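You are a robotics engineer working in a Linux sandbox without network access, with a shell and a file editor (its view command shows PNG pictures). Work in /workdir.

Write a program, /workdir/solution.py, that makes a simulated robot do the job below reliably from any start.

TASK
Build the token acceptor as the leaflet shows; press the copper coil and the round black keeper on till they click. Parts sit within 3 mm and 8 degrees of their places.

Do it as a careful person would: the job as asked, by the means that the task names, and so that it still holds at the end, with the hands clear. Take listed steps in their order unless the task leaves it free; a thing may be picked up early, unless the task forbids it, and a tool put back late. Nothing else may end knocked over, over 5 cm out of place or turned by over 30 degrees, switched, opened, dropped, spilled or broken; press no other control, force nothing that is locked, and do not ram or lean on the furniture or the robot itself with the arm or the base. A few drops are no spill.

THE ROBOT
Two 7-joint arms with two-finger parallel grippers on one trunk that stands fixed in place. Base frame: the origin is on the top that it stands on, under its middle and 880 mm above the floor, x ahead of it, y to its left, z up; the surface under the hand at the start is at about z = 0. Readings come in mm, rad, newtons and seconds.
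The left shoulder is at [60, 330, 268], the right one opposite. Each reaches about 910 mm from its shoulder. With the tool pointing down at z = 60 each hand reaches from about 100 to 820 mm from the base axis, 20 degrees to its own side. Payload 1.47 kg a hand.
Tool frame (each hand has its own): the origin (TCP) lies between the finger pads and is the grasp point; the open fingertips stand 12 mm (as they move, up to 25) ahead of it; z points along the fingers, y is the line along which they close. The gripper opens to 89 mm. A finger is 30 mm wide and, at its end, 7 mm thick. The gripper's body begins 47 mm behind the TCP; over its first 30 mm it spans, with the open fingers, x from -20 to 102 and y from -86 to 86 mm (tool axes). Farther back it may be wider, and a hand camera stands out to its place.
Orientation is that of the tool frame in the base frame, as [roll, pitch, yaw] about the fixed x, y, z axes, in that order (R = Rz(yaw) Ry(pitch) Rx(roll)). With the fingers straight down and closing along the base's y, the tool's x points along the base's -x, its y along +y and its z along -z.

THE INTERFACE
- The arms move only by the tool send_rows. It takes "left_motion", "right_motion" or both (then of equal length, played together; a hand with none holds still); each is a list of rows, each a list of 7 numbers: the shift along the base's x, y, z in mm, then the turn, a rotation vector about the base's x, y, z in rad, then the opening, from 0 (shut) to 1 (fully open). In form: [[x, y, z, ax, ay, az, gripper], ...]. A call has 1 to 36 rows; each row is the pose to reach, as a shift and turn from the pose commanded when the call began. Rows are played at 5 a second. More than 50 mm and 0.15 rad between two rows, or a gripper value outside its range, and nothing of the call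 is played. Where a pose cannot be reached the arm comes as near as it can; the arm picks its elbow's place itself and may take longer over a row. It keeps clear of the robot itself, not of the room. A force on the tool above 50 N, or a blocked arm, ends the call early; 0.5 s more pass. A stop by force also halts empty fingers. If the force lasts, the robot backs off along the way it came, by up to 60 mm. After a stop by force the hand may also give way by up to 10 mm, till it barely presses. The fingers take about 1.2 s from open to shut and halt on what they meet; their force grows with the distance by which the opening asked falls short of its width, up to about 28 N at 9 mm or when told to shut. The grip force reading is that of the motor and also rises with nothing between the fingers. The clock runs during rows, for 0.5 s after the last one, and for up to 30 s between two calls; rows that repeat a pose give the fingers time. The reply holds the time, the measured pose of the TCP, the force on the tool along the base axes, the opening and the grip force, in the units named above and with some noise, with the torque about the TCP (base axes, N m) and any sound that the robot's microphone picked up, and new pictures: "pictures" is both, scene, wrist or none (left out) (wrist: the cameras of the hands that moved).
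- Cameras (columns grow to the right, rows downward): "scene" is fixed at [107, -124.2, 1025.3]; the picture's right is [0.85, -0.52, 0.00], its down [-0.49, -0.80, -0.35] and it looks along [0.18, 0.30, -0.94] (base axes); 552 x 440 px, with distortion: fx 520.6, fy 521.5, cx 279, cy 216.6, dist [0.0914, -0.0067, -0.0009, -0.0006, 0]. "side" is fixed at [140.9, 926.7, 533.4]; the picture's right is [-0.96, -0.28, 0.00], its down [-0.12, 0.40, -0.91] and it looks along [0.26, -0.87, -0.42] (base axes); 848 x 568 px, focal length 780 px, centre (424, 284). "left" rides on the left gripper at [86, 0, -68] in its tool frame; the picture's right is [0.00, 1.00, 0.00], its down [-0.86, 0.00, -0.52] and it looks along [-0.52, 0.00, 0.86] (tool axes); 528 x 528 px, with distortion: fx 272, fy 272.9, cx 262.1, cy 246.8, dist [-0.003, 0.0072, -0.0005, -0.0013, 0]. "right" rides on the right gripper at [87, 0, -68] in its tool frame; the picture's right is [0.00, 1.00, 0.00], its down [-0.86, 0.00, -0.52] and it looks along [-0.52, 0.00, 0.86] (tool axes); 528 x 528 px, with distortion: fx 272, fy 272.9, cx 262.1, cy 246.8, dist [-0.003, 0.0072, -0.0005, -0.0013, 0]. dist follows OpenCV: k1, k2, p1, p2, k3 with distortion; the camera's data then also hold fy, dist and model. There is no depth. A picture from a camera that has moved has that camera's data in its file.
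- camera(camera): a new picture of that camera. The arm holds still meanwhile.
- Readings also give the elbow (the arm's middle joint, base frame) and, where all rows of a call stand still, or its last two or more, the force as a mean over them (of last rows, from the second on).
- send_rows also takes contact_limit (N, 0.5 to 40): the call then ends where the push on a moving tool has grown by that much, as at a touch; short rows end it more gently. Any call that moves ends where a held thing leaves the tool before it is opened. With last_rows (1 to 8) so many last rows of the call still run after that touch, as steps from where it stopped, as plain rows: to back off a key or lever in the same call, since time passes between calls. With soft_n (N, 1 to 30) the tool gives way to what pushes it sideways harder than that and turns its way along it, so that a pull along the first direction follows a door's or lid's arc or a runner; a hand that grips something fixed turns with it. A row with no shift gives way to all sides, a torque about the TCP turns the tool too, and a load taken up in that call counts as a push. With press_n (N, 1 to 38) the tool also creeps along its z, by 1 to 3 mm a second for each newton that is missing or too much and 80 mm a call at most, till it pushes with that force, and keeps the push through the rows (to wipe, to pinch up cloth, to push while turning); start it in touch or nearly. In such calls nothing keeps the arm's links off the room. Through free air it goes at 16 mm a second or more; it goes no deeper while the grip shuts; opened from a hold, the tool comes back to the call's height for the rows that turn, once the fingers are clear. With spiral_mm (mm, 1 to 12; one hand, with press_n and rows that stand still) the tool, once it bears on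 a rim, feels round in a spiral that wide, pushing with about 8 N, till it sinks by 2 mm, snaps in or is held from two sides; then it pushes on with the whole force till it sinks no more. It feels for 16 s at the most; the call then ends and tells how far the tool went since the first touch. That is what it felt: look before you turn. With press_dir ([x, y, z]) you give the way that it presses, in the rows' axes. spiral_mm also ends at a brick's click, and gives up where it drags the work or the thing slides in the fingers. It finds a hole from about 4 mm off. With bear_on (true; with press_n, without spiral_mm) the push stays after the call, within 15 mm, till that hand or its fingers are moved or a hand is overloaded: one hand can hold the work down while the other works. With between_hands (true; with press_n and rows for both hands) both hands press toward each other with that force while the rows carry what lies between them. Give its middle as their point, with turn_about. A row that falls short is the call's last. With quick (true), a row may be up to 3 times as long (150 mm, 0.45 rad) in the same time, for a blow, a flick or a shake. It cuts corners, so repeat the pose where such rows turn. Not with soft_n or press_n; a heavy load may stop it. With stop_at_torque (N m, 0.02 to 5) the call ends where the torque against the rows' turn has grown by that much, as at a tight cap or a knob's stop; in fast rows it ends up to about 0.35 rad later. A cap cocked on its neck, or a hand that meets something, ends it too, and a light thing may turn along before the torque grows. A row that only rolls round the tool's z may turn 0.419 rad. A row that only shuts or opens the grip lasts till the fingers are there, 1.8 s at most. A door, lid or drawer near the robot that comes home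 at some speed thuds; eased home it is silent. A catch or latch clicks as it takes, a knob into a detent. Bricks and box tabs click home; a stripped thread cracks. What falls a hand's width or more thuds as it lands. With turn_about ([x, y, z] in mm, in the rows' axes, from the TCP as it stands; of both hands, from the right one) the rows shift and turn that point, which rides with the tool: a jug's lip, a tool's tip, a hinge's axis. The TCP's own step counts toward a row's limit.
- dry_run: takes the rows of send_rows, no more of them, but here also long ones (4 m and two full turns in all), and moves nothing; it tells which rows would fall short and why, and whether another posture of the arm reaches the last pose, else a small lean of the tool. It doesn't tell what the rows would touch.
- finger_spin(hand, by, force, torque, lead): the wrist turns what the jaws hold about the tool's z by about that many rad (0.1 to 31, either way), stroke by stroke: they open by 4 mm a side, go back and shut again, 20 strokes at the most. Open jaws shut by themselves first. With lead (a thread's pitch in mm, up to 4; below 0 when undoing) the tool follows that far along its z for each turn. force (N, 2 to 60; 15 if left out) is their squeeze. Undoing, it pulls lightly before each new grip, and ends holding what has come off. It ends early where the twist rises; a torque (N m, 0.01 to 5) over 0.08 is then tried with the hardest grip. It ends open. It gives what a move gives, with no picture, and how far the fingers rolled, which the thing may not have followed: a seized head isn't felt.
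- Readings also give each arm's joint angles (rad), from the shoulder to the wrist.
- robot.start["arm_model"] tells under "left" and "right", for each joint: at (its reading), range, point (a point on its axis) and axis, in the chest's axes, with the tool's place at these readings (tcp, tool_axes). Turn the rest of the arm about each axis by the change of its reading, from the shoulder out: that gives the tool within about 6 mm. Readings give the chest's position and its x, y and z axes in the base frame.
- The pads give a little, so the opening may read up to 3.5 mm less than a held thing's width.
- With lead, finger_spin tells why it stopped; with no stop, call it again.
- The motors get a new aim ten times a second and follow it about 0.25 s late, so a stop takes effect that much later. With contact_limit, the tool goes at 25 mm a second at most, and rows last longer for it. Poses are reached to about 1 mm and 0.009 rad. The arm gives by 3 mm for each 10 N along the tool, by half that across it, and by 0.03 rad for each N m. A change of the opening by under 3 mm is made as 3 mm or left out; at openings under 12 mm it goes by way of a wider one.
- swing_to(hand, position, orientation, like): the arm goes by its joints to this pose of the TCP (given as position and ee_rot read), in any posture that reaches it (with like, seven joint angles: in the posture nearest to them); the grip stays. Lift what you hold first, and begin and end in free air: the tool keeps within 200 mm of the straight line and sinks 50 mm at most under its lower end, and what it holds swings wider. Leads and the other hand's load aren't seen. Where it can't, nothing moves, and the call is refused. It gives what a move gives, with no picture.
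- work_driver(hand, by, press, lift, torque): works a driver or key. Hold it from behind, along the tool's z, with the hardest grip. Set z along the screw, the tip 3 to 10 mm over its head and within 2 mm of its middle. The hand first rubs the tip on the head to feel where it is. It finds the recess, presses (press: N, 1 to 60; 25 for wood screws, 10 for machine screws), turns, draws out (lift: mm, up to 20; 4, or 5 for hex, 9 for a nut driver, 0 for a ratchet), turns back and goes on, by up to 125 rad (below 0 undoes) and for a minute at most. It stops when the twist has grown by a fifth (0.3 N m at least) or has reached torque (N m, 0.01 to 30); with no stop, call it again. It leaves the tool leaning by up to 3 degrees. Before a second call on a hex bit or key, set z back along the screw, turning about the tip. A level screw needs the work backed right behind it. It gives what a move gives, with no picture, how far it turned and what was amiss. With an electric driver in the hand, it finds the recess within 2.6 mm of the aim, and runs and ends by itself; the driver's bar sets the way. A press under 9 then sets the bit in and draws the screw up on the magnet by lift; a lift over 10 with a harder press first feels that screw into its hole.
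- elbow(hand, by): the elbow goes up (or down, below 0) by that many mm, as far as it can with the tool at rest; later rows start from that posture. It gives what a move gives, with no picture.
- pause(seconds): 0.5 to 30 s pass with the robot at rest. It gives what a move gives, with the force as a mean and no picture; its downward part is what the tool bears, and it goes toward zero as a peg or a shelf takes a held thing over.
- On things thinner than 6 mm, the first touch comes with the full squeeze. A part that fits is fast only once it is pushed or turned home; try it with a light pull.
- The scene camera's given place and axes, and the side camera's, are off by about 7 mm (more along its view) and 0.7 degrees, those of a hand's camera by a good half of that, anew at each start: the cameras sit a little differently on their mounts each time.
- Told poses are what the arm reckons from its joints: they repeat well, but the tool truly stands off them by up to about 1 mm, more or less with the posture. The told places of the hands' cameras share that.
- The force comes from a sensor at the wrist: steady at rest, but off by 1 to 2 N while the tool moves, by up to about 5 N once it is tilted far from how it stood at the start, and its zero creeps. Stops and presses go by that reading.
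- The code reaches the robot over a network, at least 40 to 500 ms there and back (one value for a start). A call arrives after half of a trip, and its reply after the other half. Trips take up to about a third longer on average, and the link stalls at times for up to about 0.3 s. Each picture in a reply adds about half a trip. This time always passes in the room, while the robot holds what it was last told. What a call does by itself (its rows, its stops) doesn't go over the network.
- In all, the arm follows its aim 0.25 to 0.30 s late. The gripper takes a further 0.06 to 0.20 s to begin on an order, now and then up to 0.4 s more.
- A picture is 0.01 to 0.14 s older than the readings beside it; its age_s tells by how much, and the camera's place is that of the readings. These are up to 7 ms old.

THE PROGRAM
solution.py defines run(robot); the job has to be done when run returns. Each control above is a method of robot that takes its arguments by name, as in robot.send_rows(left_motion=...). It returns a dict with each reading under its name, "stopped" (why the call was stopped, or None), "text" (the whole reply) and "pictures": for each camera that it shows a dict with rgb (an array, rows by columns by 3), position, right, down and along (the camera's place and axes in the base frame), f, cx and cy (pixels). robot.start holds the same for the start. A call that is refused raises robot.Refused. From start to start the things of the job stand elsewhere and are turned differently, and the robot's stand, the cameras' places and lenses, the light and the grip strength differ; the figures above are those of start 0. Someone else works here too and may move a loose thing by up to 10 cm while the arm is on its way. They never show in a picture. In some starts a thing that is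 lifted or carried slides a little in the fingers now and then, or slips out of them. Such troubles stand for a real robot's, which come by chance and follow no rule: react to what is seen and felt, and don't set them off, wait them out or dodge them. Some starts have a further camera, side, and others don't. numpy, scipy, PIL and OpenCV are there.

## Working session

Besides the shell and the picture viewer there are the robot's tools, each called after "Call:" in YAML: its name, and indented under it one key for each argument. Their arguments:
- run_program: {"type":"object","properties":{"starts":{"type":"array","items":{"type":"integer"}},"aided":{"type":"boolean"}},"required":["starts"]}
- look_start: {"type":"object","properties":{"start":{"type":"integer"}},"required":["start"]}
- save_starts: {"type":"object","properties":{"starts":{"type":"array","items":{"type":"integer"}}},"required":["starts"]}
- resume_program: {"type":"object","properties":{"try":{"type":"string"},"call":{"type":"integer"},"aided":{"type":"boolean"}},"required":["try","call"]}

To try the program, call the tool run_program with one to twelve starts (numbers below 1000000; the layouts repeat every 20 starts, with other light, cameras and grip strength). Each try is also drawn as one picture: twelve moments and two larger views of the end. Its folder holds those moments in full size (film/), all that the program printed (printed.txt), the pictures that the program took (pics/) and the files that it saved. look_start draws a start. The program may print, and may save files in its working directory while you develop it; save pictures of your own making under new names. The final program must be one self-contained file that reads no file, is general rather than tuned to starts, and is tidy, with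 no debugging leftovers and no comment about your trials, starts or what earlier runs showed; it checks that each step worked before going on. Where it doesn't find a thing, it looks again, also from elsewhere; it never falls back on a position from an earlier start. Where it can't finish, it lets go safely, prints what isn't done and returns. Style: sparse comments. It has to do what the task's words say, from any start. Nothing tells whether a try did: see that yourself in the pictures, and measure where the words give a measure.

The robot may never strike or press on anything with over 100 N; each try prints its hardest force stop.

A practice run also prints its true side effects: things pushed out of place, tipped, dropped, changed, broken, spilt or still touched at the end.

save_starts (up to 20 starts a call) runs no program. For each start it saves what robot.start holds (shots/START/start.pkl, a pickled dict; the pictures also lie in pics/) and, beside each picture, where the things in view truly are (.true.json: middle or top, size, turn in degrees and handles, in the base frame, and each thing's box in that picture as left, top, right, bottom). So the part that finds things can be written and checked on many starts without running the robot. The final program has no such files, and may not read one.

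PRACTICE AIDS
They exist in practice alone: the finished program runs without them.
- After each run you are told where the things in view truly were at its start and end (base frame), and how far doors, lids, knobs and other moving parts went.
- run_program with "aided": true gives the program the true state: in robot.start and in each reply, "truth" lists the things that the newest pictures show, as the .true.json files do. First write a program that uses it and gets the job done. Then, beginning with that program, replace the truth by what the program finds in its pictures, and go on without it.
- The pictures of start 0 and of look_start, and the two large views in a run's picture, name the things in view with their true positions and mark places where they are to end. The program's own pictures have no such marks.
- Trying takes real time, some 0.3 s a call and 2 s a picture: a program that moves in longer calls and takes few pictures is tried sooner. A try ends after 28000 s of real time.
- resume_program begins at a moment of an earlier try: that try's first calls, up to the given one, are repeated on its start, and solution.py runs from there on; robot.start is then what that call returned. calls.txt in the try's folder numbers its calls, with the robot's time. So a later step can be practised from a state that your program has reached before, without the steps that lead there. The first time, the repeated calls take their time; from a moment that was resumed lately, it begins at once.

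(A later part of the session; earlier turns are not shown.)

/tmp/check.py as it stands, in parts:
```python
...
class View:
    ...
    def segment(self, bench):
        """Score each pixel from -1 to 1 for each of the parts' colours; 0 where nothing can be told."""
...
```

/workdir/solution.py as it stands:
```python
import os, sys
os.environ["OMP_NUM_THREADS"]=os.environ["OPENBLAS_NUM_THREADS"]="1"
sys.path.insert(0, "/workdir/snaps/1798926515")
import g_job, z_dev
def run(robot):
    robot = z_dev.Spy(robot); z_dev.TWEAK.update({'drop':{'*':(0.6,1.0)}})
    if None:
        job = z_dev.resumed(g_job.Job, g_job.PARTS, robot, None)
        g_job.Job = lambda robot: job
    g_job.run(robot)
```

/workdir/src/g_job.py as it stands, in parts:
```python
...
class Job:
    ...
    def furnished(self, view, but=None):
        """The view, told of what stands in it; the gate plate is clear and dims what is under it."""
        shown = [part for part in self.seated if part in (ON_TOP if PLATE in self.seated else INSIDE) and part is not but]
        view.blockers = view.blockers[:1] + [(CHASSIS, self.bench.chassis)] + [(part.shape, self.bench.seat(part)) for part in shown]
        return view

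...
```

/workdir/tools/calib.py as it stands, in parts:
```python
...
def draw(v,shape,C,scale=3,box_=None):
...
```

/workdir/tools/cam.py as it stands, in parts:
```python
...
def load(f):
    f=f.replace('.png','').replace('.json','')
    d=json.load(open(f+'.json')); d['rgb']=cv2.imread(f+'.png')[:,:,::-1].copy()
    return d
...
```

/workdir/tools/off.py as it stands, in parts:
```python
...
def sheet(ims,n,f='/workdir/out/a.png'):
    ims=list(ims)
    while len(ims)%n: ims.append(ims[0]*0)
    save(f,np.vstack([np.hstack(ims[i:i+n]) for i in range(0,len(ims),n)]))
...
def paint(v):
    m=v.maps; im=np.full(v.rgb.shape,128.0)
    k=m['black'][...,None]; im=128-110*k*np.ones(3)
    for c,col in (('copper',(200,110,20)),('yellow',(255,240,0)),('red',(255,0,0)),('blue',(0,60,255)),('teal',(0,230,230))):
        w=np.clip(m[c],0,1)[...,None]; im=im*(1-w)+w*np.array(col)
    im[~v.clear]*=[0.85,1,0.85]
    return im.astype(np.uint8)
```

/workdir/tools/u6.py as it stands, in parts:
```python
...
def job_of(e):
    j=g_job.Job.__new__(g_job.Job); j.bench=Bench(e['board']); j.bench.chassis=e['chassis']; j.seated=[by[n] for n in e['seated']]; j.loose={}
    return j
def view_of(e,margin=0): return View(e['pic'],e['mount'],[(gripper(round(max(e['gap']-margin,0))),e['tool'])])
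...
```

```bash
cd /workdir && python tools/build.py && python -m pyflakes solution.py 2>/dev/null | head; wc -l solution.py; grep -n "DEV\|note(\|sabotage\|TWEAK\|keep(self" solution.py | head; cp solution.py snaps/final_v1.py; cat tools/build.py
```

```text
/workdir/solution.py 1629 lines
1629 solution.py
import re, sys
out=[]
for m in ("a_geom","b_models","c_view","d_find","e_hand","f_plan","g_job"):
    lines=[l for l in open(f'/workdir/src/{m}.py').read().splitlines() if not l.rstrip().endswith('# DEV') and not re.match(r'from [a-g]_\w+ import \*',l)]
    out.append('\n'.join(lines).strip('\n'))
head=open('/workdir/src/header.txt').read()
text=head+'\n\n\n'.join(out)+'\n'
text=text.replace("except (Trouble, self.robot.Refused) as trouble:\n                self.recover","except (Trouble, self.robot.Refused):\n                self.recover")
path=sys.argv[1] if len(sys.argv)>1 else '/workdir/solution.py'
open(path,'w').write(text); compile(text,path,'exec'); print(path,len(text.splitlines()),'lines')
```

Call:
run_program:
  starts: [35,36,37,38,39]

```text
start 35: the program ran to its end; ended at 544 s after 250 calls; force stops 0; side effects: none; picture: runs/020_start35/film.png
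truly, at the start (base frame, mm): token rail middle [146.0, 166.0, 6.0], turned 101.0 degrees; slug magnet middle [207.0, 266.0, 20.0], turned -99.0 degrees; weighing rocker middle [385.0, 339.0, 7.0], turned 144.0 degrees; credit switch middle [266.0, -24.0, 18.0], turned -55.0 degrees; gate plate middle [412.0, 30.0, 22.0], turned -94.0 degrees; return lever middle [426.0, 166.0, 18.0], turned -55.0 degrees; lockout coil middle [403.0, 290.0, 20.0], turned -173.0 degrees; lever keeper middle [334.0, -4.0, 20.0], turned -123.0 degrees; sponge middle [454.0, 47.0, 556.0]; order card middle [445.0, 140.0, 541.0], turned -180.0 degrees; token acceptor chassis middle [255.0, 122.0, 49.0], turned -90.0 degrees; token acceptor work board middle [320.0, 120.0, 6.0], turned -90.0 degrees; counter zero key middle [492.0, -88.0, 33.0], slid to -0.0 (shut 0.0, open 3.0); token counter weighing pan middle [570.0, -70.0, 85.0], slid to 0.0 (shut -2.0, open 24.0); token counter switch middle [485.0, -123.0, 29.0], turned to -0.0 degrees (shut 0.0, open 40.0); token acceptor leaflet middle [590.0, 290.0, 133.0], turned -90.0 degrees
truly, at the end (base frame, mm): token rail middle [229.0, 142.0, 47.0], turned 78.0 degrees; slug magnet middle [283.0, 124.0, 49.0], turned -90.0 degrees; weighing rocker middle [264.0, 162.0, 48.0], turned -89.0 degrees; credit switch middle [245.0, 86.0, 47.0], turned -90.0 degrees; gate plate middle [255.0, 121.0, 69.0], turned -90.0 degrees; return lever middle [255.0, 52.0, 69.0], turned -90.0 degrees; lockout coil middle [282.0, 92.0, 49.0], turned 97.0 degrees; lever keeper middle [291.0, 64.0, 82.0], turned -123.0 degrees; wash card middle [230.0, -430.0, 1.0], turned -175.0 degrees; wash card middle [360.0, -420.0, 1.0], turned -98.0 degrees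; ticket printer switch middle [460.0, -412.0, 78.0], turned to 40.0 degrees (shut 0.0, open 40.0); print key middle [502.0, -370.0, 98.0], slid to -0.0 (shut 0.0, open 3.0); laundry scale middle [440.0, -680.0, 47.0], turned -90.0 degrees; sealer time dial middle [526.0, 630.0, 27.0], turned to 0.0 degrees (shut 0.0, open 180.0); ticket printer lid middle [577.0, -370.0, 101.0], turned to -0.0 degrees (shut 0.0, open 100.0); scale tare key middle [277.0, -780.0, 31.0], slid to -0.0 (shut 0.0, open 3.0)
truly, parts that move: counter zero key slides from 0 (shut) to 3 (open) mm: -0 at the start, -0 to -0 on the way, -0 at the end; token counter weighing pan slides from -2 (shut) to 24 (open) mm: 0 at the start, 0 to 0 on the way, 0 at the end; token counter switch turns from 0 (shut) to 40 (open) degrees: -0 at the start, -0 to -0 on the way, -0 at the end; sealer time dial turns from 0 (shut) to 180 (open) degrees: 0 at the start, 0 to 0 on the way, 0 at the end; ticket printer switch turns from 0 (shut) to 40 (open) degrees: 40 at the start, 40 to 40 on the way, 40 at the end; print key slides from 0 (shut) to 3 (open) mm: -0 at the start, -0 to -0 on the way, -0 at the end; ticket printer lid turns from 0 (shut) to 100 (open) degrees: -0 at the start, -0 to -0 on the way, -0 at the end; scale tare key slides from 0 (shut) to 3 (open) mm: -0 at the start, -0 to -0 on the way, -0 at the end
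The token acceptor is built.

start 36: the program ran to its end; ended at 528 s after 232 calls; force stops 0; side effects: none; picture: runs/020_start36/film.png
truly, at the start (base frame, mm): token rail middle [215.0, 35.0, 18.0], turned -169.0 degrees; slug magnet middle [249.0, -212.0, 20.0], turned 47.0 degrees; weighing rocker middle [377.0, 122.0, 10.0], turned -5.0 degrees; credit switch middle [273.0, -263.0, 18.0], turned -9.0 degrees; gate plate middle [412.0, -170.0, 22.0], turned -94.0 degrees; return lever middle [412.0, -54.0, 18.0], turned -72.0 degrees; lockout coil middle [330.0, 102.0, 20.0], turned -166.0 degrees; lever keeper middle [295.0, -198.0, 20.0], turned -15.0 degrees; token acceptor chassis middle [255.0, -78.0, 49.0], turned -90.0 degrees; token acceptor work board middle [320.0, -80.0, 6.0], turned -90.0 degrees; token acceptor leaflet middle [588.0, 92.0, 133.0], turned -90.0 degrees; counter zero key middle [492.0, -288.0, 33.0], slid to -0.0 (shut 0.0, open 3.0); token counter weighing pan middle [570.0, -270.0, 85.0], slid to 0.0 (shut -2.0, open 24.0); token counter switch middle [485.0, -323.0, 29.0], turned to -0.0 degrees (shut 0.0, open 40.0)
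truly, at the end (base frame, mm): token rail middle [229.0, -58.0, 47.0], turned -102.0 degrees; slug magnet middle [283.0, -76.0, 49.0], turned 90.0 degrees; weighing rocker middle [264.0, -38.0, 48.0], turned -90.0 degrees; credit switch middle [245.0, -114.0, 47.0], turned -90.0 degrees; gate plate middle [255.0, -80.0, 69.0], turned -90.0 degrees; return lever middle [254.0, -147.0, 69.0], turned -90.0 degrees; lockout coil middle [282.0, -108.0, 49.0], turned 158.0 degrees; lever keeper middle [291.0, -136.0, 82.0], turned 75.0 degrees; wash card middle [230.0, -630.0, 1.0], turned -175.0 degrees; wash card middle [360.0, -620.0, 1.0], turned -98.0 degrees; ticket printer switch middle [460.0, -612.0, 78.0], turned to 40.0 degrees (shut 0.0, open 40.0); print key middle [502.0, -570.0, 98.0], slid to -0.0 (shut 0.0, open 3.0); sealer time dial middle [526.0, 430.0, 27.0], turned to -0.0 degrees (shut 0.0, open 180.0); token counter switch middle [485.0, -323.0, 29.0], turned to -0.0 degrees (shut 0.0, open 40.0); counter zero key middle [492.0, -288.0, 33.0], slid to -0.0 (shut 0.0, open 3.0); ticket printer lid middle [577.0, -570.0, 101.0], turned to -0.0 degrees (shut 0.0, open 100.0)
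truly, parts that move: counter zero key slides from 0 (shut) to 3 (open) mm: -0 at the start, -0 to -0 on the way, -0 at the end; token counter weighing pan slides from -2 (shut) to 24 (open) mm: 0 at the start, 0 to 0 on the way, 0 at the end; token counter switch turns from 0 (shut) to 40 (open) degrees: -0 at the start, -0 to -0 on the way, -0 at the end; sealer time dial turns from 0 (shut) to 180 (open) degrees: -0 at the start, -0 to -0 on the way, -0 at the end; sealer arm turns from 0 (shut) to 20 (open) degrees: -0 at the start, -0 to -0 on the way, -0 at the end; ticket printer switch turns from 0 (shut) to 40 (open) degrees: 40 at the start, 40 to 40 on the way, 40 at the end; print key slides from 0 (shut) to 3 (open) mm: -0 at the start, -0 to -0 on the way, -0 at the end; ticket printer lid turns from 0 (shut) to 100 (open) degrees: -0 at the start, -0 to -0 on the way, -0 at the end
The token acceptor is built.

start 37: the program ran to its end; ended at 529 s after 233 calls; force stops 0; side effects: none; picture: runs/020_start37/film.png
truly, at the start (base frame, mm): token rail middle [208.0, -153.0, 18.0], turned 142.0 degrees; slug magnet middle [295.0, -270.0, 8.0], turned 94.0 degrees; weighing rocker middle [345.0, 212.0, 7.0], turned 43.0 degrees; credit switch middle [288.0, -229.0, 13.0], turned -49.0 degrees; gate plate middle [398.0, -173.0, 22.0], turned 81.0 degrees; return lever middle [426.0, 65.0, 18.0], turned 48.0 degrees; lockout coil middle [399.0, 147.0, 20.0], turned -17.0 degrees; lever keeper middle [471.0, -29.0, 20.0], turned 94.0 degrees; token acceptor chassis middle [255.0, -28.0, 49.0], turned -90.0 degrees; token acceptor work board middle [320.0, -30.0, 6.0], turned -90.0 degrees; order card middle [445.0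, -10.0, 541.0], turned -180.0 degrees; counter zero key middle [492.0, -238.0, 33.0], slid to -0.0 (shut 0.0, open 3.0); sponge middle [448.0, -136.0, 556.0]; token counter switch middle [485.0, -273.0, 29.0], turned to -0.0 degrees (shut 0.0, open 40.0); token counter weighing pan middle [570.0, -220.0, 85.0], slid to 0.0 (shut -2.0, open 24.0); token acceptor leaflet middle [597.0, 131.0, 133.0], turned -90.0 degrees
truly, at the end (base frame, mm): token rail middle [229.0, -8.0, 47.0], turned -102.0 degrees; slug magnet middle [283.0, -26.0, 49.0], turned 90.0 degrees; weighing rocker middle [264.0, 12.0, 48.0], turned -90.0 degrees; credit switch middle [245.0, -64.0, 47.0], turned -90.0 degrees; gate plate middle [255.0, -30.0, 69.0], turned -90.0 degrees; return lever middle [254.0, -97.0, 69.0], turned -90.0 degrees; lockout coil middle [282.0, -58.0, 49.0], turned -113.0 degrees; lever keeper middle [291.0, -86.0, 82.0], turned 91.0 degrees; wash card middle [230.0, -580.0, 1.0], turned -175.0 degrees; wash card middle [360.0, -570.0, 1.0], turned -98.0 degrees; ticket printer switch middle [460.0, -562.0, 78.0], turned to 40.0 degrees (shut 0.0, open 40.0); print key middle [502.0, -520.0, 98.0], slid to -0.0 (shut 0.0, open 3.0); weighing tray middle [230.0, 670.0, 6.0], turned -90.0 degrees; sealer time dial middle [526.0, 480.0, 27.0], turned to -0.0 degrees (shut 0.0, open 180.0); ticket printer lid middle [577.0, -520.0, 101.0], turned to -0.0 degrees (shut 0.0, open 100.0); token counter switch middle [485.0, -273.0, 29.0], turned to -0.0 degrees (shut 0.0, open 40.0)
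truly, parts that move: counter zero key slides from 0 (shut) to 3 (open) mm: -0 at the start, -0 to -0 on the way, -0 at the end; token counter switch turns from 0 (shut) to 40 (open) degrees: -0 at the start, -0 to -0 on the way, -0 at the end; token counter weighing pan slides from -2 (shut) to 24 (open) mm: 0 at the start, 0 to 0 on the way, 0 at the end; sealer time dial turns from 0 (shut) to 180 (open) degrees: -0 at the start, -0 to -0 on the way, -0 at the end; sealer arm turns from 0 (shut) to 20 (open) degrees: -0 at the start, -0 to -0 on the way, -0 at the end; ticket printer switch turns from 0 (shut) to 40 (open) degrees: 40 at the start, 40 to 40 on the way, 40 at the end; print key slides from 0 (shut) to 3 (open) mm: -0 at the start, -0 to -0 on the way, -0 at the end; ticket printer lid turns from 0 (shut) to 100 (open) degrees: -0 at the start, -0 to -0 on the way, -0 at the end
The token acceptor is built.

start 38: the program ran to its end; ended at 579 s after 264 calls; force stops 0; side effects: none; picture: runs/020_start38/film.png
truly, at the start (base frame, mm): token rail middle [152.0, -5.0, 14.0], turned 55.0 degrees; slug magnet middle [175.0, -215.0, 20.0], turned -146.0 degrees; weighing rocker middle [323.0, 136.0, 10.0], turned -28.0 degrees; credit switch middle [271.0, -196.0, 18.0], turned -129.0 degrees; gate plate middle [412.0, -170.0, 22.0], turned -94.0 degrees; return lever middle [381.0, -40.0, 18.0], turned -149.0 degrees; lockout coil middle [274.0, 134.0, 8.0], turned 52.0 degrees; lever keeper middle [339.0, -151.0, 20.0], turned -6.0 degrees; order card middle [445.0, -60.0, 541.0], turned -180.0 degrees; sponge middle [447.0, -184.0, 556.0]; token acceptor chassis middle [255.0, -78.0, 49.0], turned -90.0 degrees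; token acceptor work board middle [320.0, -80.0, 6.0], turned -90.0 degrees; clothes peg middle [534.0, -35.0, 549.0], turned -88.0 degrees; clothes peg jaw middle [551.0, -30.0, 549.0], turned to -0.0 degrees (shut 0.0, open 16.0); counter zero key middle [492.0, -288.0, 33.0], slid to -0.0 (shut 0.0, open 3.0); token counter weighing pan middle [570.0, -270.0, 85.0], slid to 0.0 (shut -2.0, open 24.0)
truly, at the end (base frame, mm): token rail middle [229.0, -58.0, 47.0], turned 78.0 degrees; slug magnet middle [283.0, -76.0, 49.0], turned -90.0 degrees; weighing rocker middle [265.0, -38.0, 48.0], turned -93.0 degrees; credit switch middle [245.0, -114.0, 47.0], turned -90.0 degrees; gate plate middle [255.0, -80.0, 69.0], turned -90.0 degrees; return lever middle [254.0, -147.0, 69.0], turned -90.0 degrees; lockout coil middle [282.0, -108.0, 49.0], turned 50.0 degrees; lever keeper middle [291.0, -136.0, 82.0], turned 23.0 degrees; weighing tray middle [230.0, 620.0, 6.0], turned -90.0 degrees; wash card middle [230.0, -630.0, 1.0], turned -175.0 degrees; wash card middle [360.0, -620.0, 1.0], turned -98.0 degrees; sealer time dial middle [526.0, 430.0, 27.0], turned to -0.0 degrees (shut 0.0, open 180.0); token counter switch middle [485.0, -323.0, 29.0], turned to -0.0 degrees (shut 0.0, open 40.0); counter zero key middle [492.0, -288.0, 33.0], slid to -0.0 (shut 0.0, open 3.0); sealer arm middle [580.0, 619.0, 148.0], turned to -0.0 degrees (shut 0.0, open 20.0); token counter weighing pan middle [570.0, -270.0, 85.0], slid to 0.0 (shut -2.0, open 24.0)
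truly, parts that move: clothes peg jaw turns from 0 (shut) to 16 (open) degrees: -0 at the start, -0 to -0 on the way, -0 at the end; counter zero key slides from 0 (shut) to 3 (open) mm: -0 at the start, -0 to -0 on the way, -0 at the end; token counter weighing pan slides from -2 (shut) to 24 (open) mm: 0 at the start, 0 to 0 on the way, 0 at the end; sealer time dial turns from 0 (shut) to 180 (open) degrees: -0 at the start, -0 to -0 on the way, -0 at the end; sealer arm turns from 0 (shut) to 20 (open) degrees: -0 at the start, -0 to -0 on the way, -0 at the end; token counter switch turns from 0 (shut) to 40 (open) degrees: -0 at the start, -0 to -0 on the way, -0 at the end; print key slides from 0 (shut) to 3 (open) mm: -0 at the start, -0 to -0 on the way, -0 at the end; ticket printer lid turns from 0 (shut) to 100 (open) degrees: -0 at the start, -0 to -0 on the way, -0 at the end
The token acceptor is built.

start 39: the program ran to its end; ended at 513 s after 202 calls; force stops 0; side effects: none; picture: runs/020_start39/film.png
truly, at the start (base frame, mm): token rail middle [149.0, -94.0, 14.0], turned 155.0 degrees; slug magnet middle [172.0, 11.0, 20.0], turned -83.0 degrees; weighing rocker middle [280.0, 64.0, 19.0], turned -140.0 degrees; credit switch middle [269.0, -243.0, 18.0], turned 136.0 degrees; gate plate middle [398.0, -155.0, 22.0], turned -94.0 degrees; return lever middle [424.0, 86.0, 18.0], turned 82.0 degrees; lockout coil middle [281.0, 125.0, 8.0], turned -26.0 degrees; lever keeper middle [408.0, -287.0, 8.0], turned 41.0 degrees; sponge middle [457.0, -164.0, 556.0]; order card middle [445.0, -60.0, 541.0], turned -180.0 degrees; bag of socks middle [550.0, 113.0, 549.0]; ink pad middle [607.0, -166.0, 548.0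], turned -89.0 degrees; clothes peg middle [534.0, -35.0, 549.0], turned -88.0 degrees; token acceptor chassis middle [255.0, -78.0, 49.0], turned -90.0 degrees; token counter weighing pan middle [570.0, -270.0, 85.0], slid to 0.0 (shut -2.0, open 24.0); counter zero key middle [492.0, -288.0, 33.0], slid to -0.0 (shut 0.0, open 3.0)
truly, at the end (base frame, mm): token rail middle [229.0, -58.0, 47.0], turned -102.0 degrees; slug magnet middle [284.0, -76.0, 49.0], turned -90.0 degrees; weighing rocker middle [265.0, -38.0, 48.0], turned -90.0 degrees; credit switch middle [245.0, -114.0, 47.0], turned -90.0 degrees; gate plate middle [255.0, -80.0, 69.0], turned -90.0 degrees; return lever middle [255.0, -148.0, 69.0], turned -90.0 degrees; lockout coil middle [282.0, -108.0, 49.0], turned 177.0 degrees; lever keeper middle [291.0, -136.0, 82.0], turned 11.0 degrees; weighing tray middle [230.0, 620.0, 6.0], turned -90.0 degrees; wash card middle [230.0, -630.0, 1.0], turned -175.0 degrees; wash card middle [360.0, -620.0, 1.0], turned -98.0 degrees; ticket printer switch middle [460.0, -612.0, 78.0], turned to 40.0 degrees (shut 0.0, open 40.0); print key middle [502.0, -570.0, 98.0], slid to -0.0 (shut 0.0, open 3.0); sealer time dial middle [526.0, 430.0, 27.0], turned to 0.0 degrees (shut 0.0, open 180.0); token counter switch middle [485.0, -323.0, 29.0], turned to -0.0 degrees (shut 0.0, open 40.0); counter zero key middle [492.0, -288.0, 33.0], slid to -0.0 (shut 0.0, open 3.0)
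truly, parts that move: token counter weighing pan slides from -2 (shut) to 24 (open) mm: 0 at the start, 0 to 0 on the way, 0 at the end; counter zero key slides from 0 (shut) to 3 (open) mm: -0 at the start, -0 to -0 on the way, -0 at the end; sealer time dial turns from 0 (shut) to 180 (open) degrees: 0 at the start, 0 to 0 on the way, 0 at the end; sealer arm turns from 0 (shut) to 20 (open) degrees: -0 at the start, -0 to -0 on the way, -0 at the end; token counter switch turns from 0 (shut) to 40 (open) degrees: -0 at the start, -0 to -0 on the way, -0 at the end; ticket printer switch turns from 0 (shut) to 40 (open) degrees: 40 at the start, 40 to 40 on the way, 40 at the end; print key slides from 0 (shut) to 3 (open) mm: -0 at the start, -0 to -0 on the way, -0 at the end; ticket printer lid turns from 0 (shut) to 100 (open) degrees: -0 at the start, -0 to -0 on the way, -0 at the end
The token acceptor is built.
```

View /workdir/runs/020_start38/film.png

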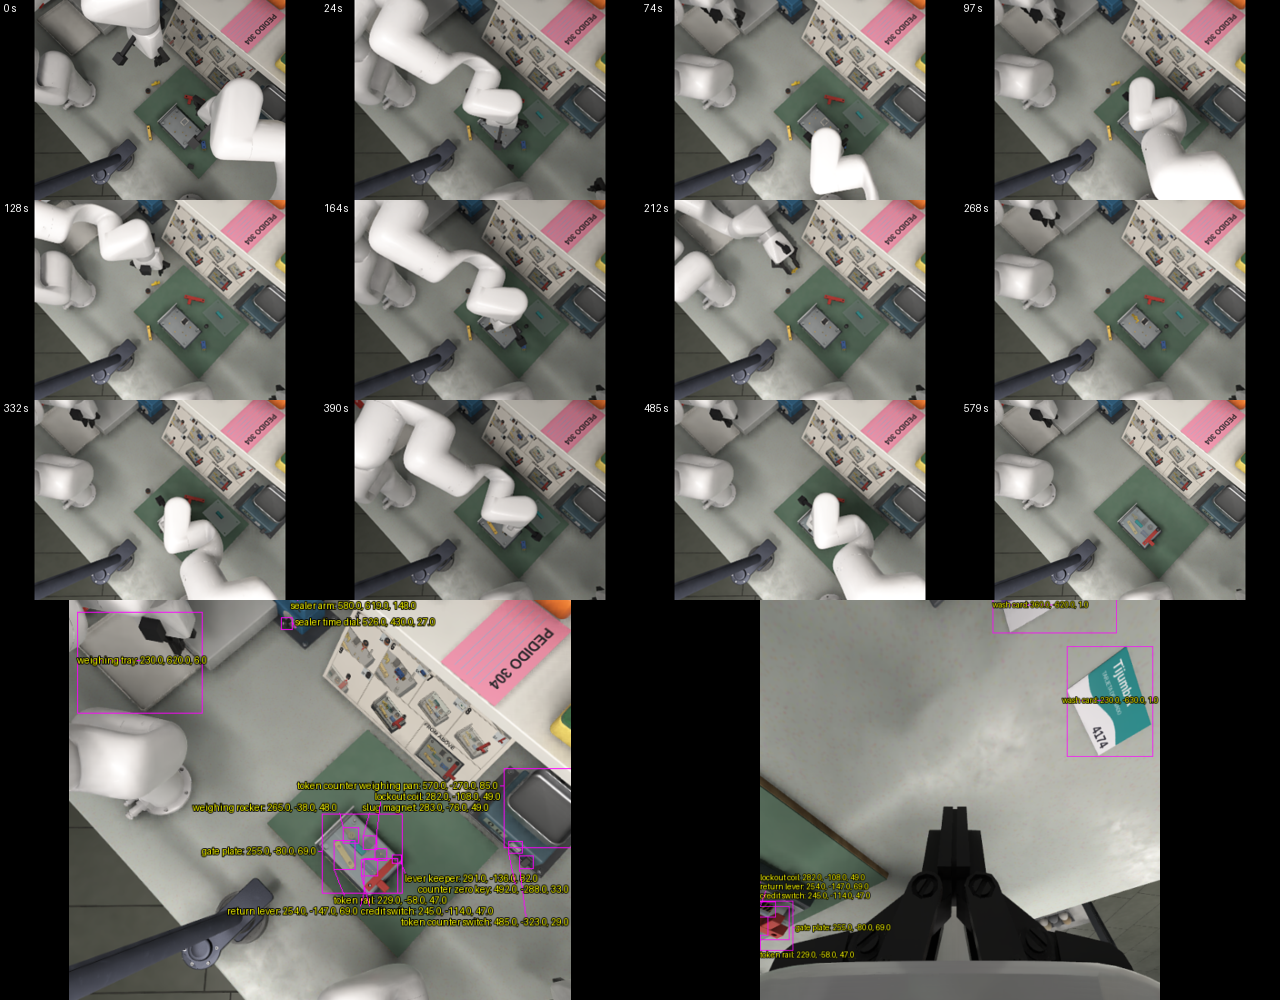

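```bash
cd /workdir/tools && cat u9.py v.py u6.py u14.py off.py | head -150; ls ../runs
```

```text
from u6 import *
from f_plan import *
# u9.py RUN view part : offline plans for the part as it lay at that view
class Fake:
    def __init__(s): s.start=pickle.load(open("/workdir/shots/0/start.pkl","rb"))
def hands():
    return Hand(Fake(),'left'),Hand(Fake(),'right')
def show(p,part):
    h=p.hand; print('F' if p.final else 'ASIDE','%.1f'%p.cost,h.side,'w%d g%d'%(p.width,p.gap),'pick tw%d lean%d fold%d'%(h.twist(p.pick),angle(p.pick[:3,2],-Z),h.fold(p.pick)),'rel tw%d lean%d'%(h.twist(p.release),angle(p.release[:3,2],-Z)),p.release[:3,3].round())
if __name__=='__main__':
    e=pickle.load(open(f'/workdir/runs/{sys.argv[1]}/views/{int(sys.argv[2]):03d}.pkl','rb'))
    part=[p for p in PARTS if sys.argv[3] in p.name][0]
    j=job_of(e); j.loose={by[n]:T for n,T in e['loose'].items()}; L,R=hands(); T=j.loose[part]; print(T[:3,3])
    t=time.time(); pl=Planner(part,T,j.bench,j.relief(part),{L if T[1,3]>0 else R:0})
    for p in pl.direct()[:6]: show(p,part)
    for p in pl.aside()[:6]: show(p,part)
    print(time.time()-t)
from off import *
# v.py RUN n,n,n [x0 y0 x1 y1 scale]
run=sys.argv[1]; box_=tuple(map(int,sys.argv[3:7])) or (130,130,400,380); sc=float(sys.argv[7]) if len(sys.argv)>7 else 1.6
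ims=[]
for n in sys.argv[2].split(','):
    e=pickle.load(open(f'/workdir/runs/{run}/views/{int(n):03d}.pkl','rb'))
    v=View(e['pic'],e['mount']); im=draw(v,[],box_,sc); cv2.putText(im,n,(4,16),0,0.6,(255,255,255),2); ims.append(im)
sheet(ims,max(1,1500//ims[0].shape[1]))
from off import *
import glob,re,g_job,z_dev,d_find
d_find.note=g_job.note=lambda *a:None
by={p.name:p for p in PARTS}
def job_of(e):
    j=g_job.Job.__new__(g_job.Job); j.bench=Bench(e['board']); j.bench.chassis=e['chassis']; j.seated=[by[n] for n in e['seated']]; j.loose={}
    return j
def view_of(e,margin=0): return View(e['pic'],e['mount'],[(gripper(round(max(e['gap']-margin,0))),e['tool'])])
def events(pattern,runs):
    for d in sorted(sum((glob.glob(f'/workdir/runs/{r}*') for r in runs),[])):
        for l in open(d+'/log.txt'):
            m=re.match(r'\d+ \d+s p(\d+) '+pattern,l)
            if m: yield d.split('/')[-1],int(m.group(1)),m,pickle.load(open(f'{d}/views/{int(m.group(1)):03d}.pkl','rb'))
if __name__=='__main__':
    rng=np.random.default_rng(0); res={}
    for run,n,m,e in events(r'seated (\w+ \w+) ([\d.-]+)',['014','016']):
        part=by[m.group(2)]
        if part.name in e['seated'] or float(m.group(3))<0.3: continue
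        j=job_of(e); v=j.furnished(view_of(e),part); j.follow_chassis(v); j.furnished(v,part).segment(j.bench)
        seat_=j.bench.seat(part)
        for kind in ('ok','up','side','turn','tilt','away'):
            for k in range(1 if kind=='ok' else 3):
                a=rng.uniform(0,6.28); d=np.array([np.cos(a),np.sin(a),0])
                if kind in('turn',) and part.is_round: continue
                x={'ok':np.zeros(6),'up':np.r_[d*1.2+Z*-rng.uniform(4,10),0,0,0],'side':np.r_[d*rng.uniform(3,6),0,0,0],'turn':np.r_[d*2,0,0,rng.choice([-1,1])*0.2],
                   'tilt':np.r_[-3*Z,d*0.25],'away':np.r_[d*25,0,0,0]}[kind]
                S=nudged(seat_,x)
                T=refine(part,[v],S,(2,2,0.05,0.05,0.05,0.1),reach=4); dd,deg=apart(part.nearest(T,S),S)
                res.setdefault((part.name,kind),[]).append(likeness(part,[v],T)*(1 if dd<1.5 and deg<5.5 else -1))
    for k,v in res.items():
        v=np.array(v); print(k,len(v),'min %.2f'%v.min() if k[1]=='ok' else np.sort(v)[::-1][:4])
from u6 import *
# replays the logged inspections: old score, new score, time
for run,n,m,e in events(r'inspect (\w+ \w+) ([\d.-]+)',sys.argv[1].split(',')):
    part=by[m.group(2)]
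    if len(sys.argv)>2 and sys.argv[2] not in part.name: continue
    e0=pickle.load(open(f'/workdir/runs/{run}/views/{n-1:03d}.pkl','rb'))
    j=job_of(e); vs=[j.furnished(view_of(x)).segment(j.bench) for x in (e,e0)]; last=e['loose'][part.name]; point=part.centre(last)
    t=time.time(); spots=[s for s in patches(part,vs,j.bench) if np.linalg.norm((s-point)[:2])<25]
    if not spots: print(run,n,part.name,'gone'); continue
    s,T=locate(part,vs,min(spots,key=lambda s:np.linalg.norm(s-point)),j.bench,last); tr=e['truth'].get(part.name,{})
    print(run,n,part.name,m.group(3),'-> %.2f'%s,T[:3,3],T[2,:3],tr.get('centre'),tr.get('tilt'),'%.1fs'%(time.time()-t),flush=True)
import sys,pickle,time,os; sys.path.insert(0,'/workdir/src'); sys.path.insert(0,'/workdir/tools')
from d_find import *
from cam import save
np.set_printoptions(precision=2,suppress=True,linewidth=170)
def data(s): return pickle.load(open(f'/workdir/data/{s}.pkl','rb'))
def mk(e,mount=np.eye(4),frame=None):
    v=View(e['pic'],mount,[(gripper(e['gap']),e['tool'])]+([(CHASSIS,frame)] if frame is not None else []))
    v.e=e
    return v.segment(Bench(frame)) if frame is not None else v
def draw(v,items,box_=None,scale=3,base=None):
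    x0,y0,x1,y1=box_ or (0,0,528,330)
    M=np.array([[scale,0,-x0*scale],[0,scale,-y0*scale]],float)
    im=cv2.warpAffine((v.rgb if base is None else base).astype(np.uint8),M,(int((x1-x0)*scale),int((y1-y0)*scale)),flags=cv2.INTER_CUBIC)
    for shape,T in items:
        C=inv(v.T)@T; eye=inv(C)[:3,3]; P=shape.outline(eye)[0]; P=P[~shape.hides(P,eye)]
        for u in (v.pixels(carry(C,P))-[x0,y0])*scale:
            if abs(u).max()<5000: cv2.circle(im,(int(round(u[0])),int(round(u[1]))),1 if scale>2.5 else 0,(255,0,255),-1)
    return im
def sheet(ims,n,f='/workdir/out/a.png'):
    ims=list(ims)
    while len(ims)%n: ims.append(ims[0]*0)
    save(f,np.vstack([np.hstack(ims[i:i+n]) for i in range(0,len(ims),n)]))
def cal(s): return pickle.load(open(f'/workdir/data/cal{s}.pkl','rb'))
def views(s,pick):
    D=data(s); c=cal(s)
    return [mk(e,*c[e['side']]) for e in D['log'] if pick(e)]
def paint(v):
    m=v.maps; im=np.full(v.rgb.shape,128.0)
    k=m['black'][...,None]; im=128-110*k*np.ones(3)
    for c,col in (('copper',(200,110,20)),('yellow',(255,240,0)),('red',(255,0,0)),('blue',(0,60,255)),('teal',(0,230,230))):
        w=np.clip(m[c],0,1)[...,None]; im=im*(1-w)+w*np.array(col)
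    im[~v.clear]*=[0.85,1,0.85]
    return im.astype(np.uint8)
002_start0
003_start0
004_start0
004_start14
005_start0
006_start5
007_start5
008_start5
009_start0
009_start1
009_start10
009_start2
009_start3
009_start4
009_start6
009_start7
009_start8
009_start9
010_start5
011_start11
011_start12
011_start13
011_start14
011_start15
011_start16
011_start17
011_start18
011_start19
012_start12
013_start13
013_start6
014_start11
014_start14
015_start14
016_start0
016_start2
016_start7
016_start9
017_start1
017_start3
017_start4
017_start5
017_start6
017_start8
018_start1
018_start10
018_start12
018_start13
018_start5
018_start6
019_start15
019_start16
019_start17
019_start18
020_start35
020_start36
020_start37
020_start38
020_start39
```

```bash
cd /workdir && for d in runs/01[4678]_*; do grep -H -A0 "left the tool\|slipped out\|slid too far" $d/log.txt | cut -c1-140; done; echo; for d in runs/020_*; do echo $d; grep -c "left the tool" $d/calls.txt; done; head -30 runs/020_start38/calls.txt | cut -c1-200; ls runs/020_start38
```

```text
runs/016_start2/log.txt:95 214s p26 TROUBLE the right arm did not get there (stopped in row 12 (right hand): the held thing left the tool; t
runs/016_start9/log.txt:57 126s p18 TROUBLE the weighing rocker has slipped out
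--
runs/016_start9/log.txt:127 272s p34 TROUBLE the left arm did not get there (stopped in row 4 (left hand): the held thing left the tool; the
runs/018_start10/log.txt:167 432s p45 TROUBLE the right arm did not get there (stopped in row 9 (right hand): the held thing left the tool; 
--
runs/018_start10/log.txt:196 507s p54 TROUBLE the right arm did not get there (stopped in row 22 (right hand): the held thing left the tool;
--
runs/018_start10/log.txt:254 668s p69 TROUBLE the right arm did not get there (stopped in row 22 (right hand): the held thing left the tool;
--
runs/018_start10/log.txt:310 796s p88 TROUBLE the right arm did not get there (stopped in row 7 (right hand): the held thing left the tool; 
runs/018_start6/log.txt:74 189s p21 TROUBLE the left arm did not get there (stopped in row 15 (left hand): the held thing left the tool; the

runs/020_start35
0
runs/020_start36
0
runs/020_start37
0
runs/020_start38
0
runs/020_start39
0
1 2.4 s send_rows
2 5.8 s swing_to
3 7.8 s send_rows
4 11.3 s swing_to
5 14.2 s swing_to
6 14.2 s camera
7 15.7 s swing_to
8 15.7 s camera
9 17.2 s swing_to
10 17.3 s camera
11 20.8 s send_rows
12 20.9 s camera
13 24.3 s send_rows
14 24.4 s camera
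15 30.4 s swing_to
16 32.7 s swing_to
17 32.8 s camera
18 34.3 s swing_to
19 34.4 s camera
20 36.1 s swing_to
21 36.2 s camera
22 39.7 s send_rows
23 39.7 s camera
24 43.2 s send_rows
25 43.2 s camera
26 74.5 s swing_to
27 75.9 s send_rows
28 75.9 s camera
29 81.1 s send_rows
30 81.1 s camera
calls.txt
film
film.png
pics
printed.txt
solution.py
```

```bash
cd /workdir/tools && export OMP_NUM_THREADS=1 OPENBLAS_NUM_THREADS=1 && python v.py 019_start18 87,88,89,90 0 0 528 420 0.7 && cp ../out/a.png ../out/a1.png && python v.py 019_start16 26,27,28,29 130 100 400 380 1.35 && cp ../out/a.png ../out/a2.png; python u9.py 019_start16 29 rocker
```

```text
[276.4  -29.98  56.21]
2.402235746383667
```

View /workdir/out/a1.png

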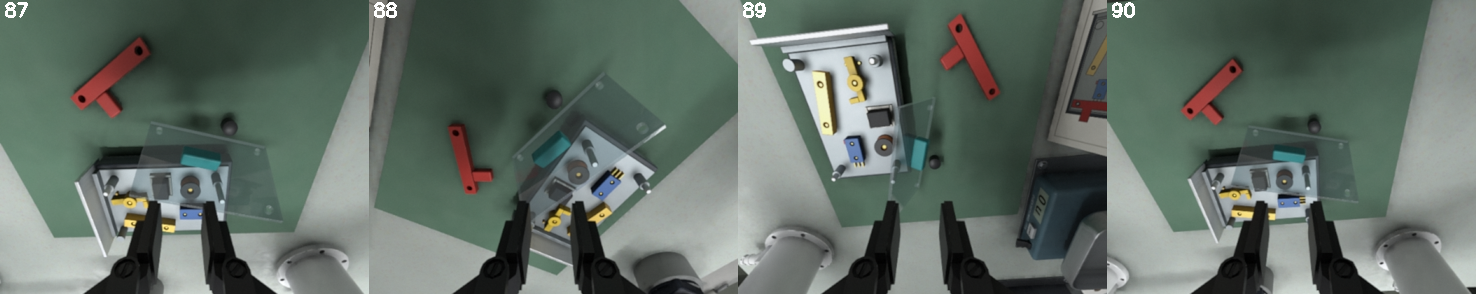

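View /workdir/out/a2.png

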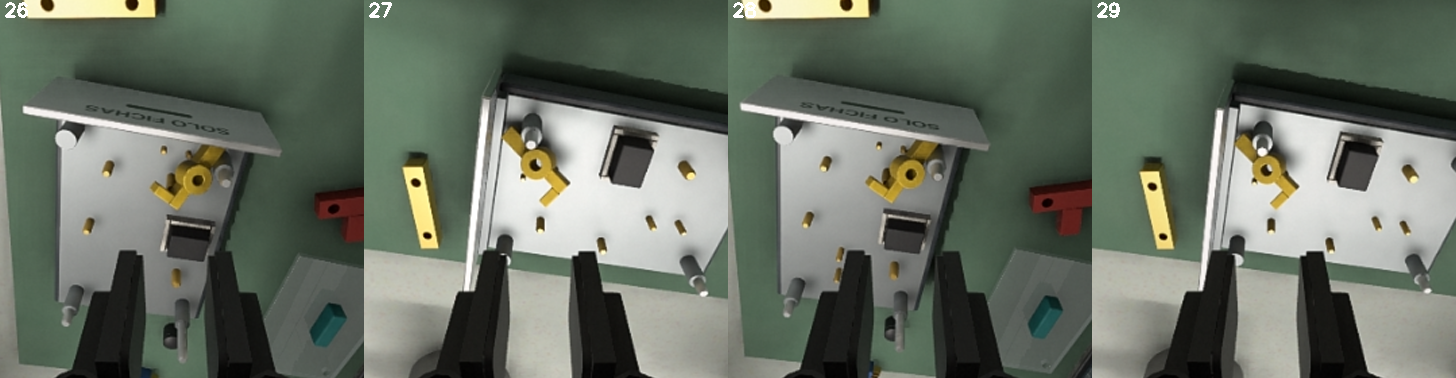

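```bash
cd /workdir/tools && export OMP_NUM_THREADS=1 OPENBLAS_NUM_THREADS=1 && cat > w.py <<'E'
from u6 import *
# w.py RUN n,n,n [x0 y0 x1 y1 scale]: pictures over their colour maps
run=sys.argv[1]; box_=tuple(map(int,sys.argv[3:7])) or (130,130,400,380); sc=float(sys.argv[7]) if len(sys.argv)>7 else 1.35
a,b=[],[]
for n in sys.argv[2].split(','):
    e=pickle.load(open(f'/workdir/runs/{run}/views/{int(n):03d}.pkl','rb')); j=job_of(e)
    v=j.furnished(view_of(e)).segment(j.bench); im=draw(v,[],box_,sc); cv2.putText(im,n,(4,16),0,0.6,(255,0,255),2); a.append(im); b.append(draw(v,[],box_,sc,paint(v)))
sheet(a+b,len(a))
E
python w.py 019_start17 56,57,72,73 130 100 400 380 && cp ../out/a.png ../out/a1.png; python w.py 019_start15 88,89,92,93 130 100 400 380; grep -n "keeper" ../runs/019_start15/log.txt | cut -c1-130 | head -24
```

```text
141:327 785s p86 inspect lever keeper 0.87 ([334.56  -3.7   20.05] [ 0. -0.  1.])
142:328 785s p86 plan lever keeper True 1.62 right 16 31.00 10.06 0.01 0.38 0.00 [ 0.   -0.   19.99]
146:333 803s p87 TROUBLE (dropped on purpose) lever keeper [290.7  64.7 124.1]
148:342 821s p89 inspect lever keeper gone
149:350 832s p93 search lever keeper left False
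150:359 851s p97 search lever keeper right [ 483.19 -132.49    7.85]
151:364 866s p99 inspect lever keeper 0.37 ([ 480.04 -131.15    9.94] [-0.14  0.96  0.23])
152:366 872s p100 inspect lever keeper 0.33 ([ 483.   -122.29   27.08] [-0.37  0.25  0.89])
153:369 881s p101 inspect lever keeper 0.31 ([ 480.35 -109.33    7.22] [-0.09  0.88  0.47])
154:372 889s p102 inspect lever keeper 0.17 ([ 480.54 -160.32    7.77] [0.33 0.94 0.  ])
155:381 909s p106 search lever keeper right False
156:390 925s p110 search lever keeper left False
157:399 941s p114 search lever keeper right False
158:408 957s p118 search lever keeper left False
159:417 974s p122 search lever keeper right False
160:426 991s p126 search lever keeper left [ 483.75 -132.82    7.84]
161:432 1010s p128 inspect lever keeper 0.36 ([ 479.68 -131.12    9.87] [-0.13  0.96  0.24])
162:434 1016s p129 inspect lever keeper gone
163:443 1032s p133 search lever keeper right False
164:452 1047s p137 search lever keeper left False
165:461 1063s p141 search lever keeper right False
166:470 1078s p145 search lever keeper left False
167:479 1095s p149 search lever keeper right False
168:488 1112s p153 search lever keeper left [ 484.73 -133.16    7.86]
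```

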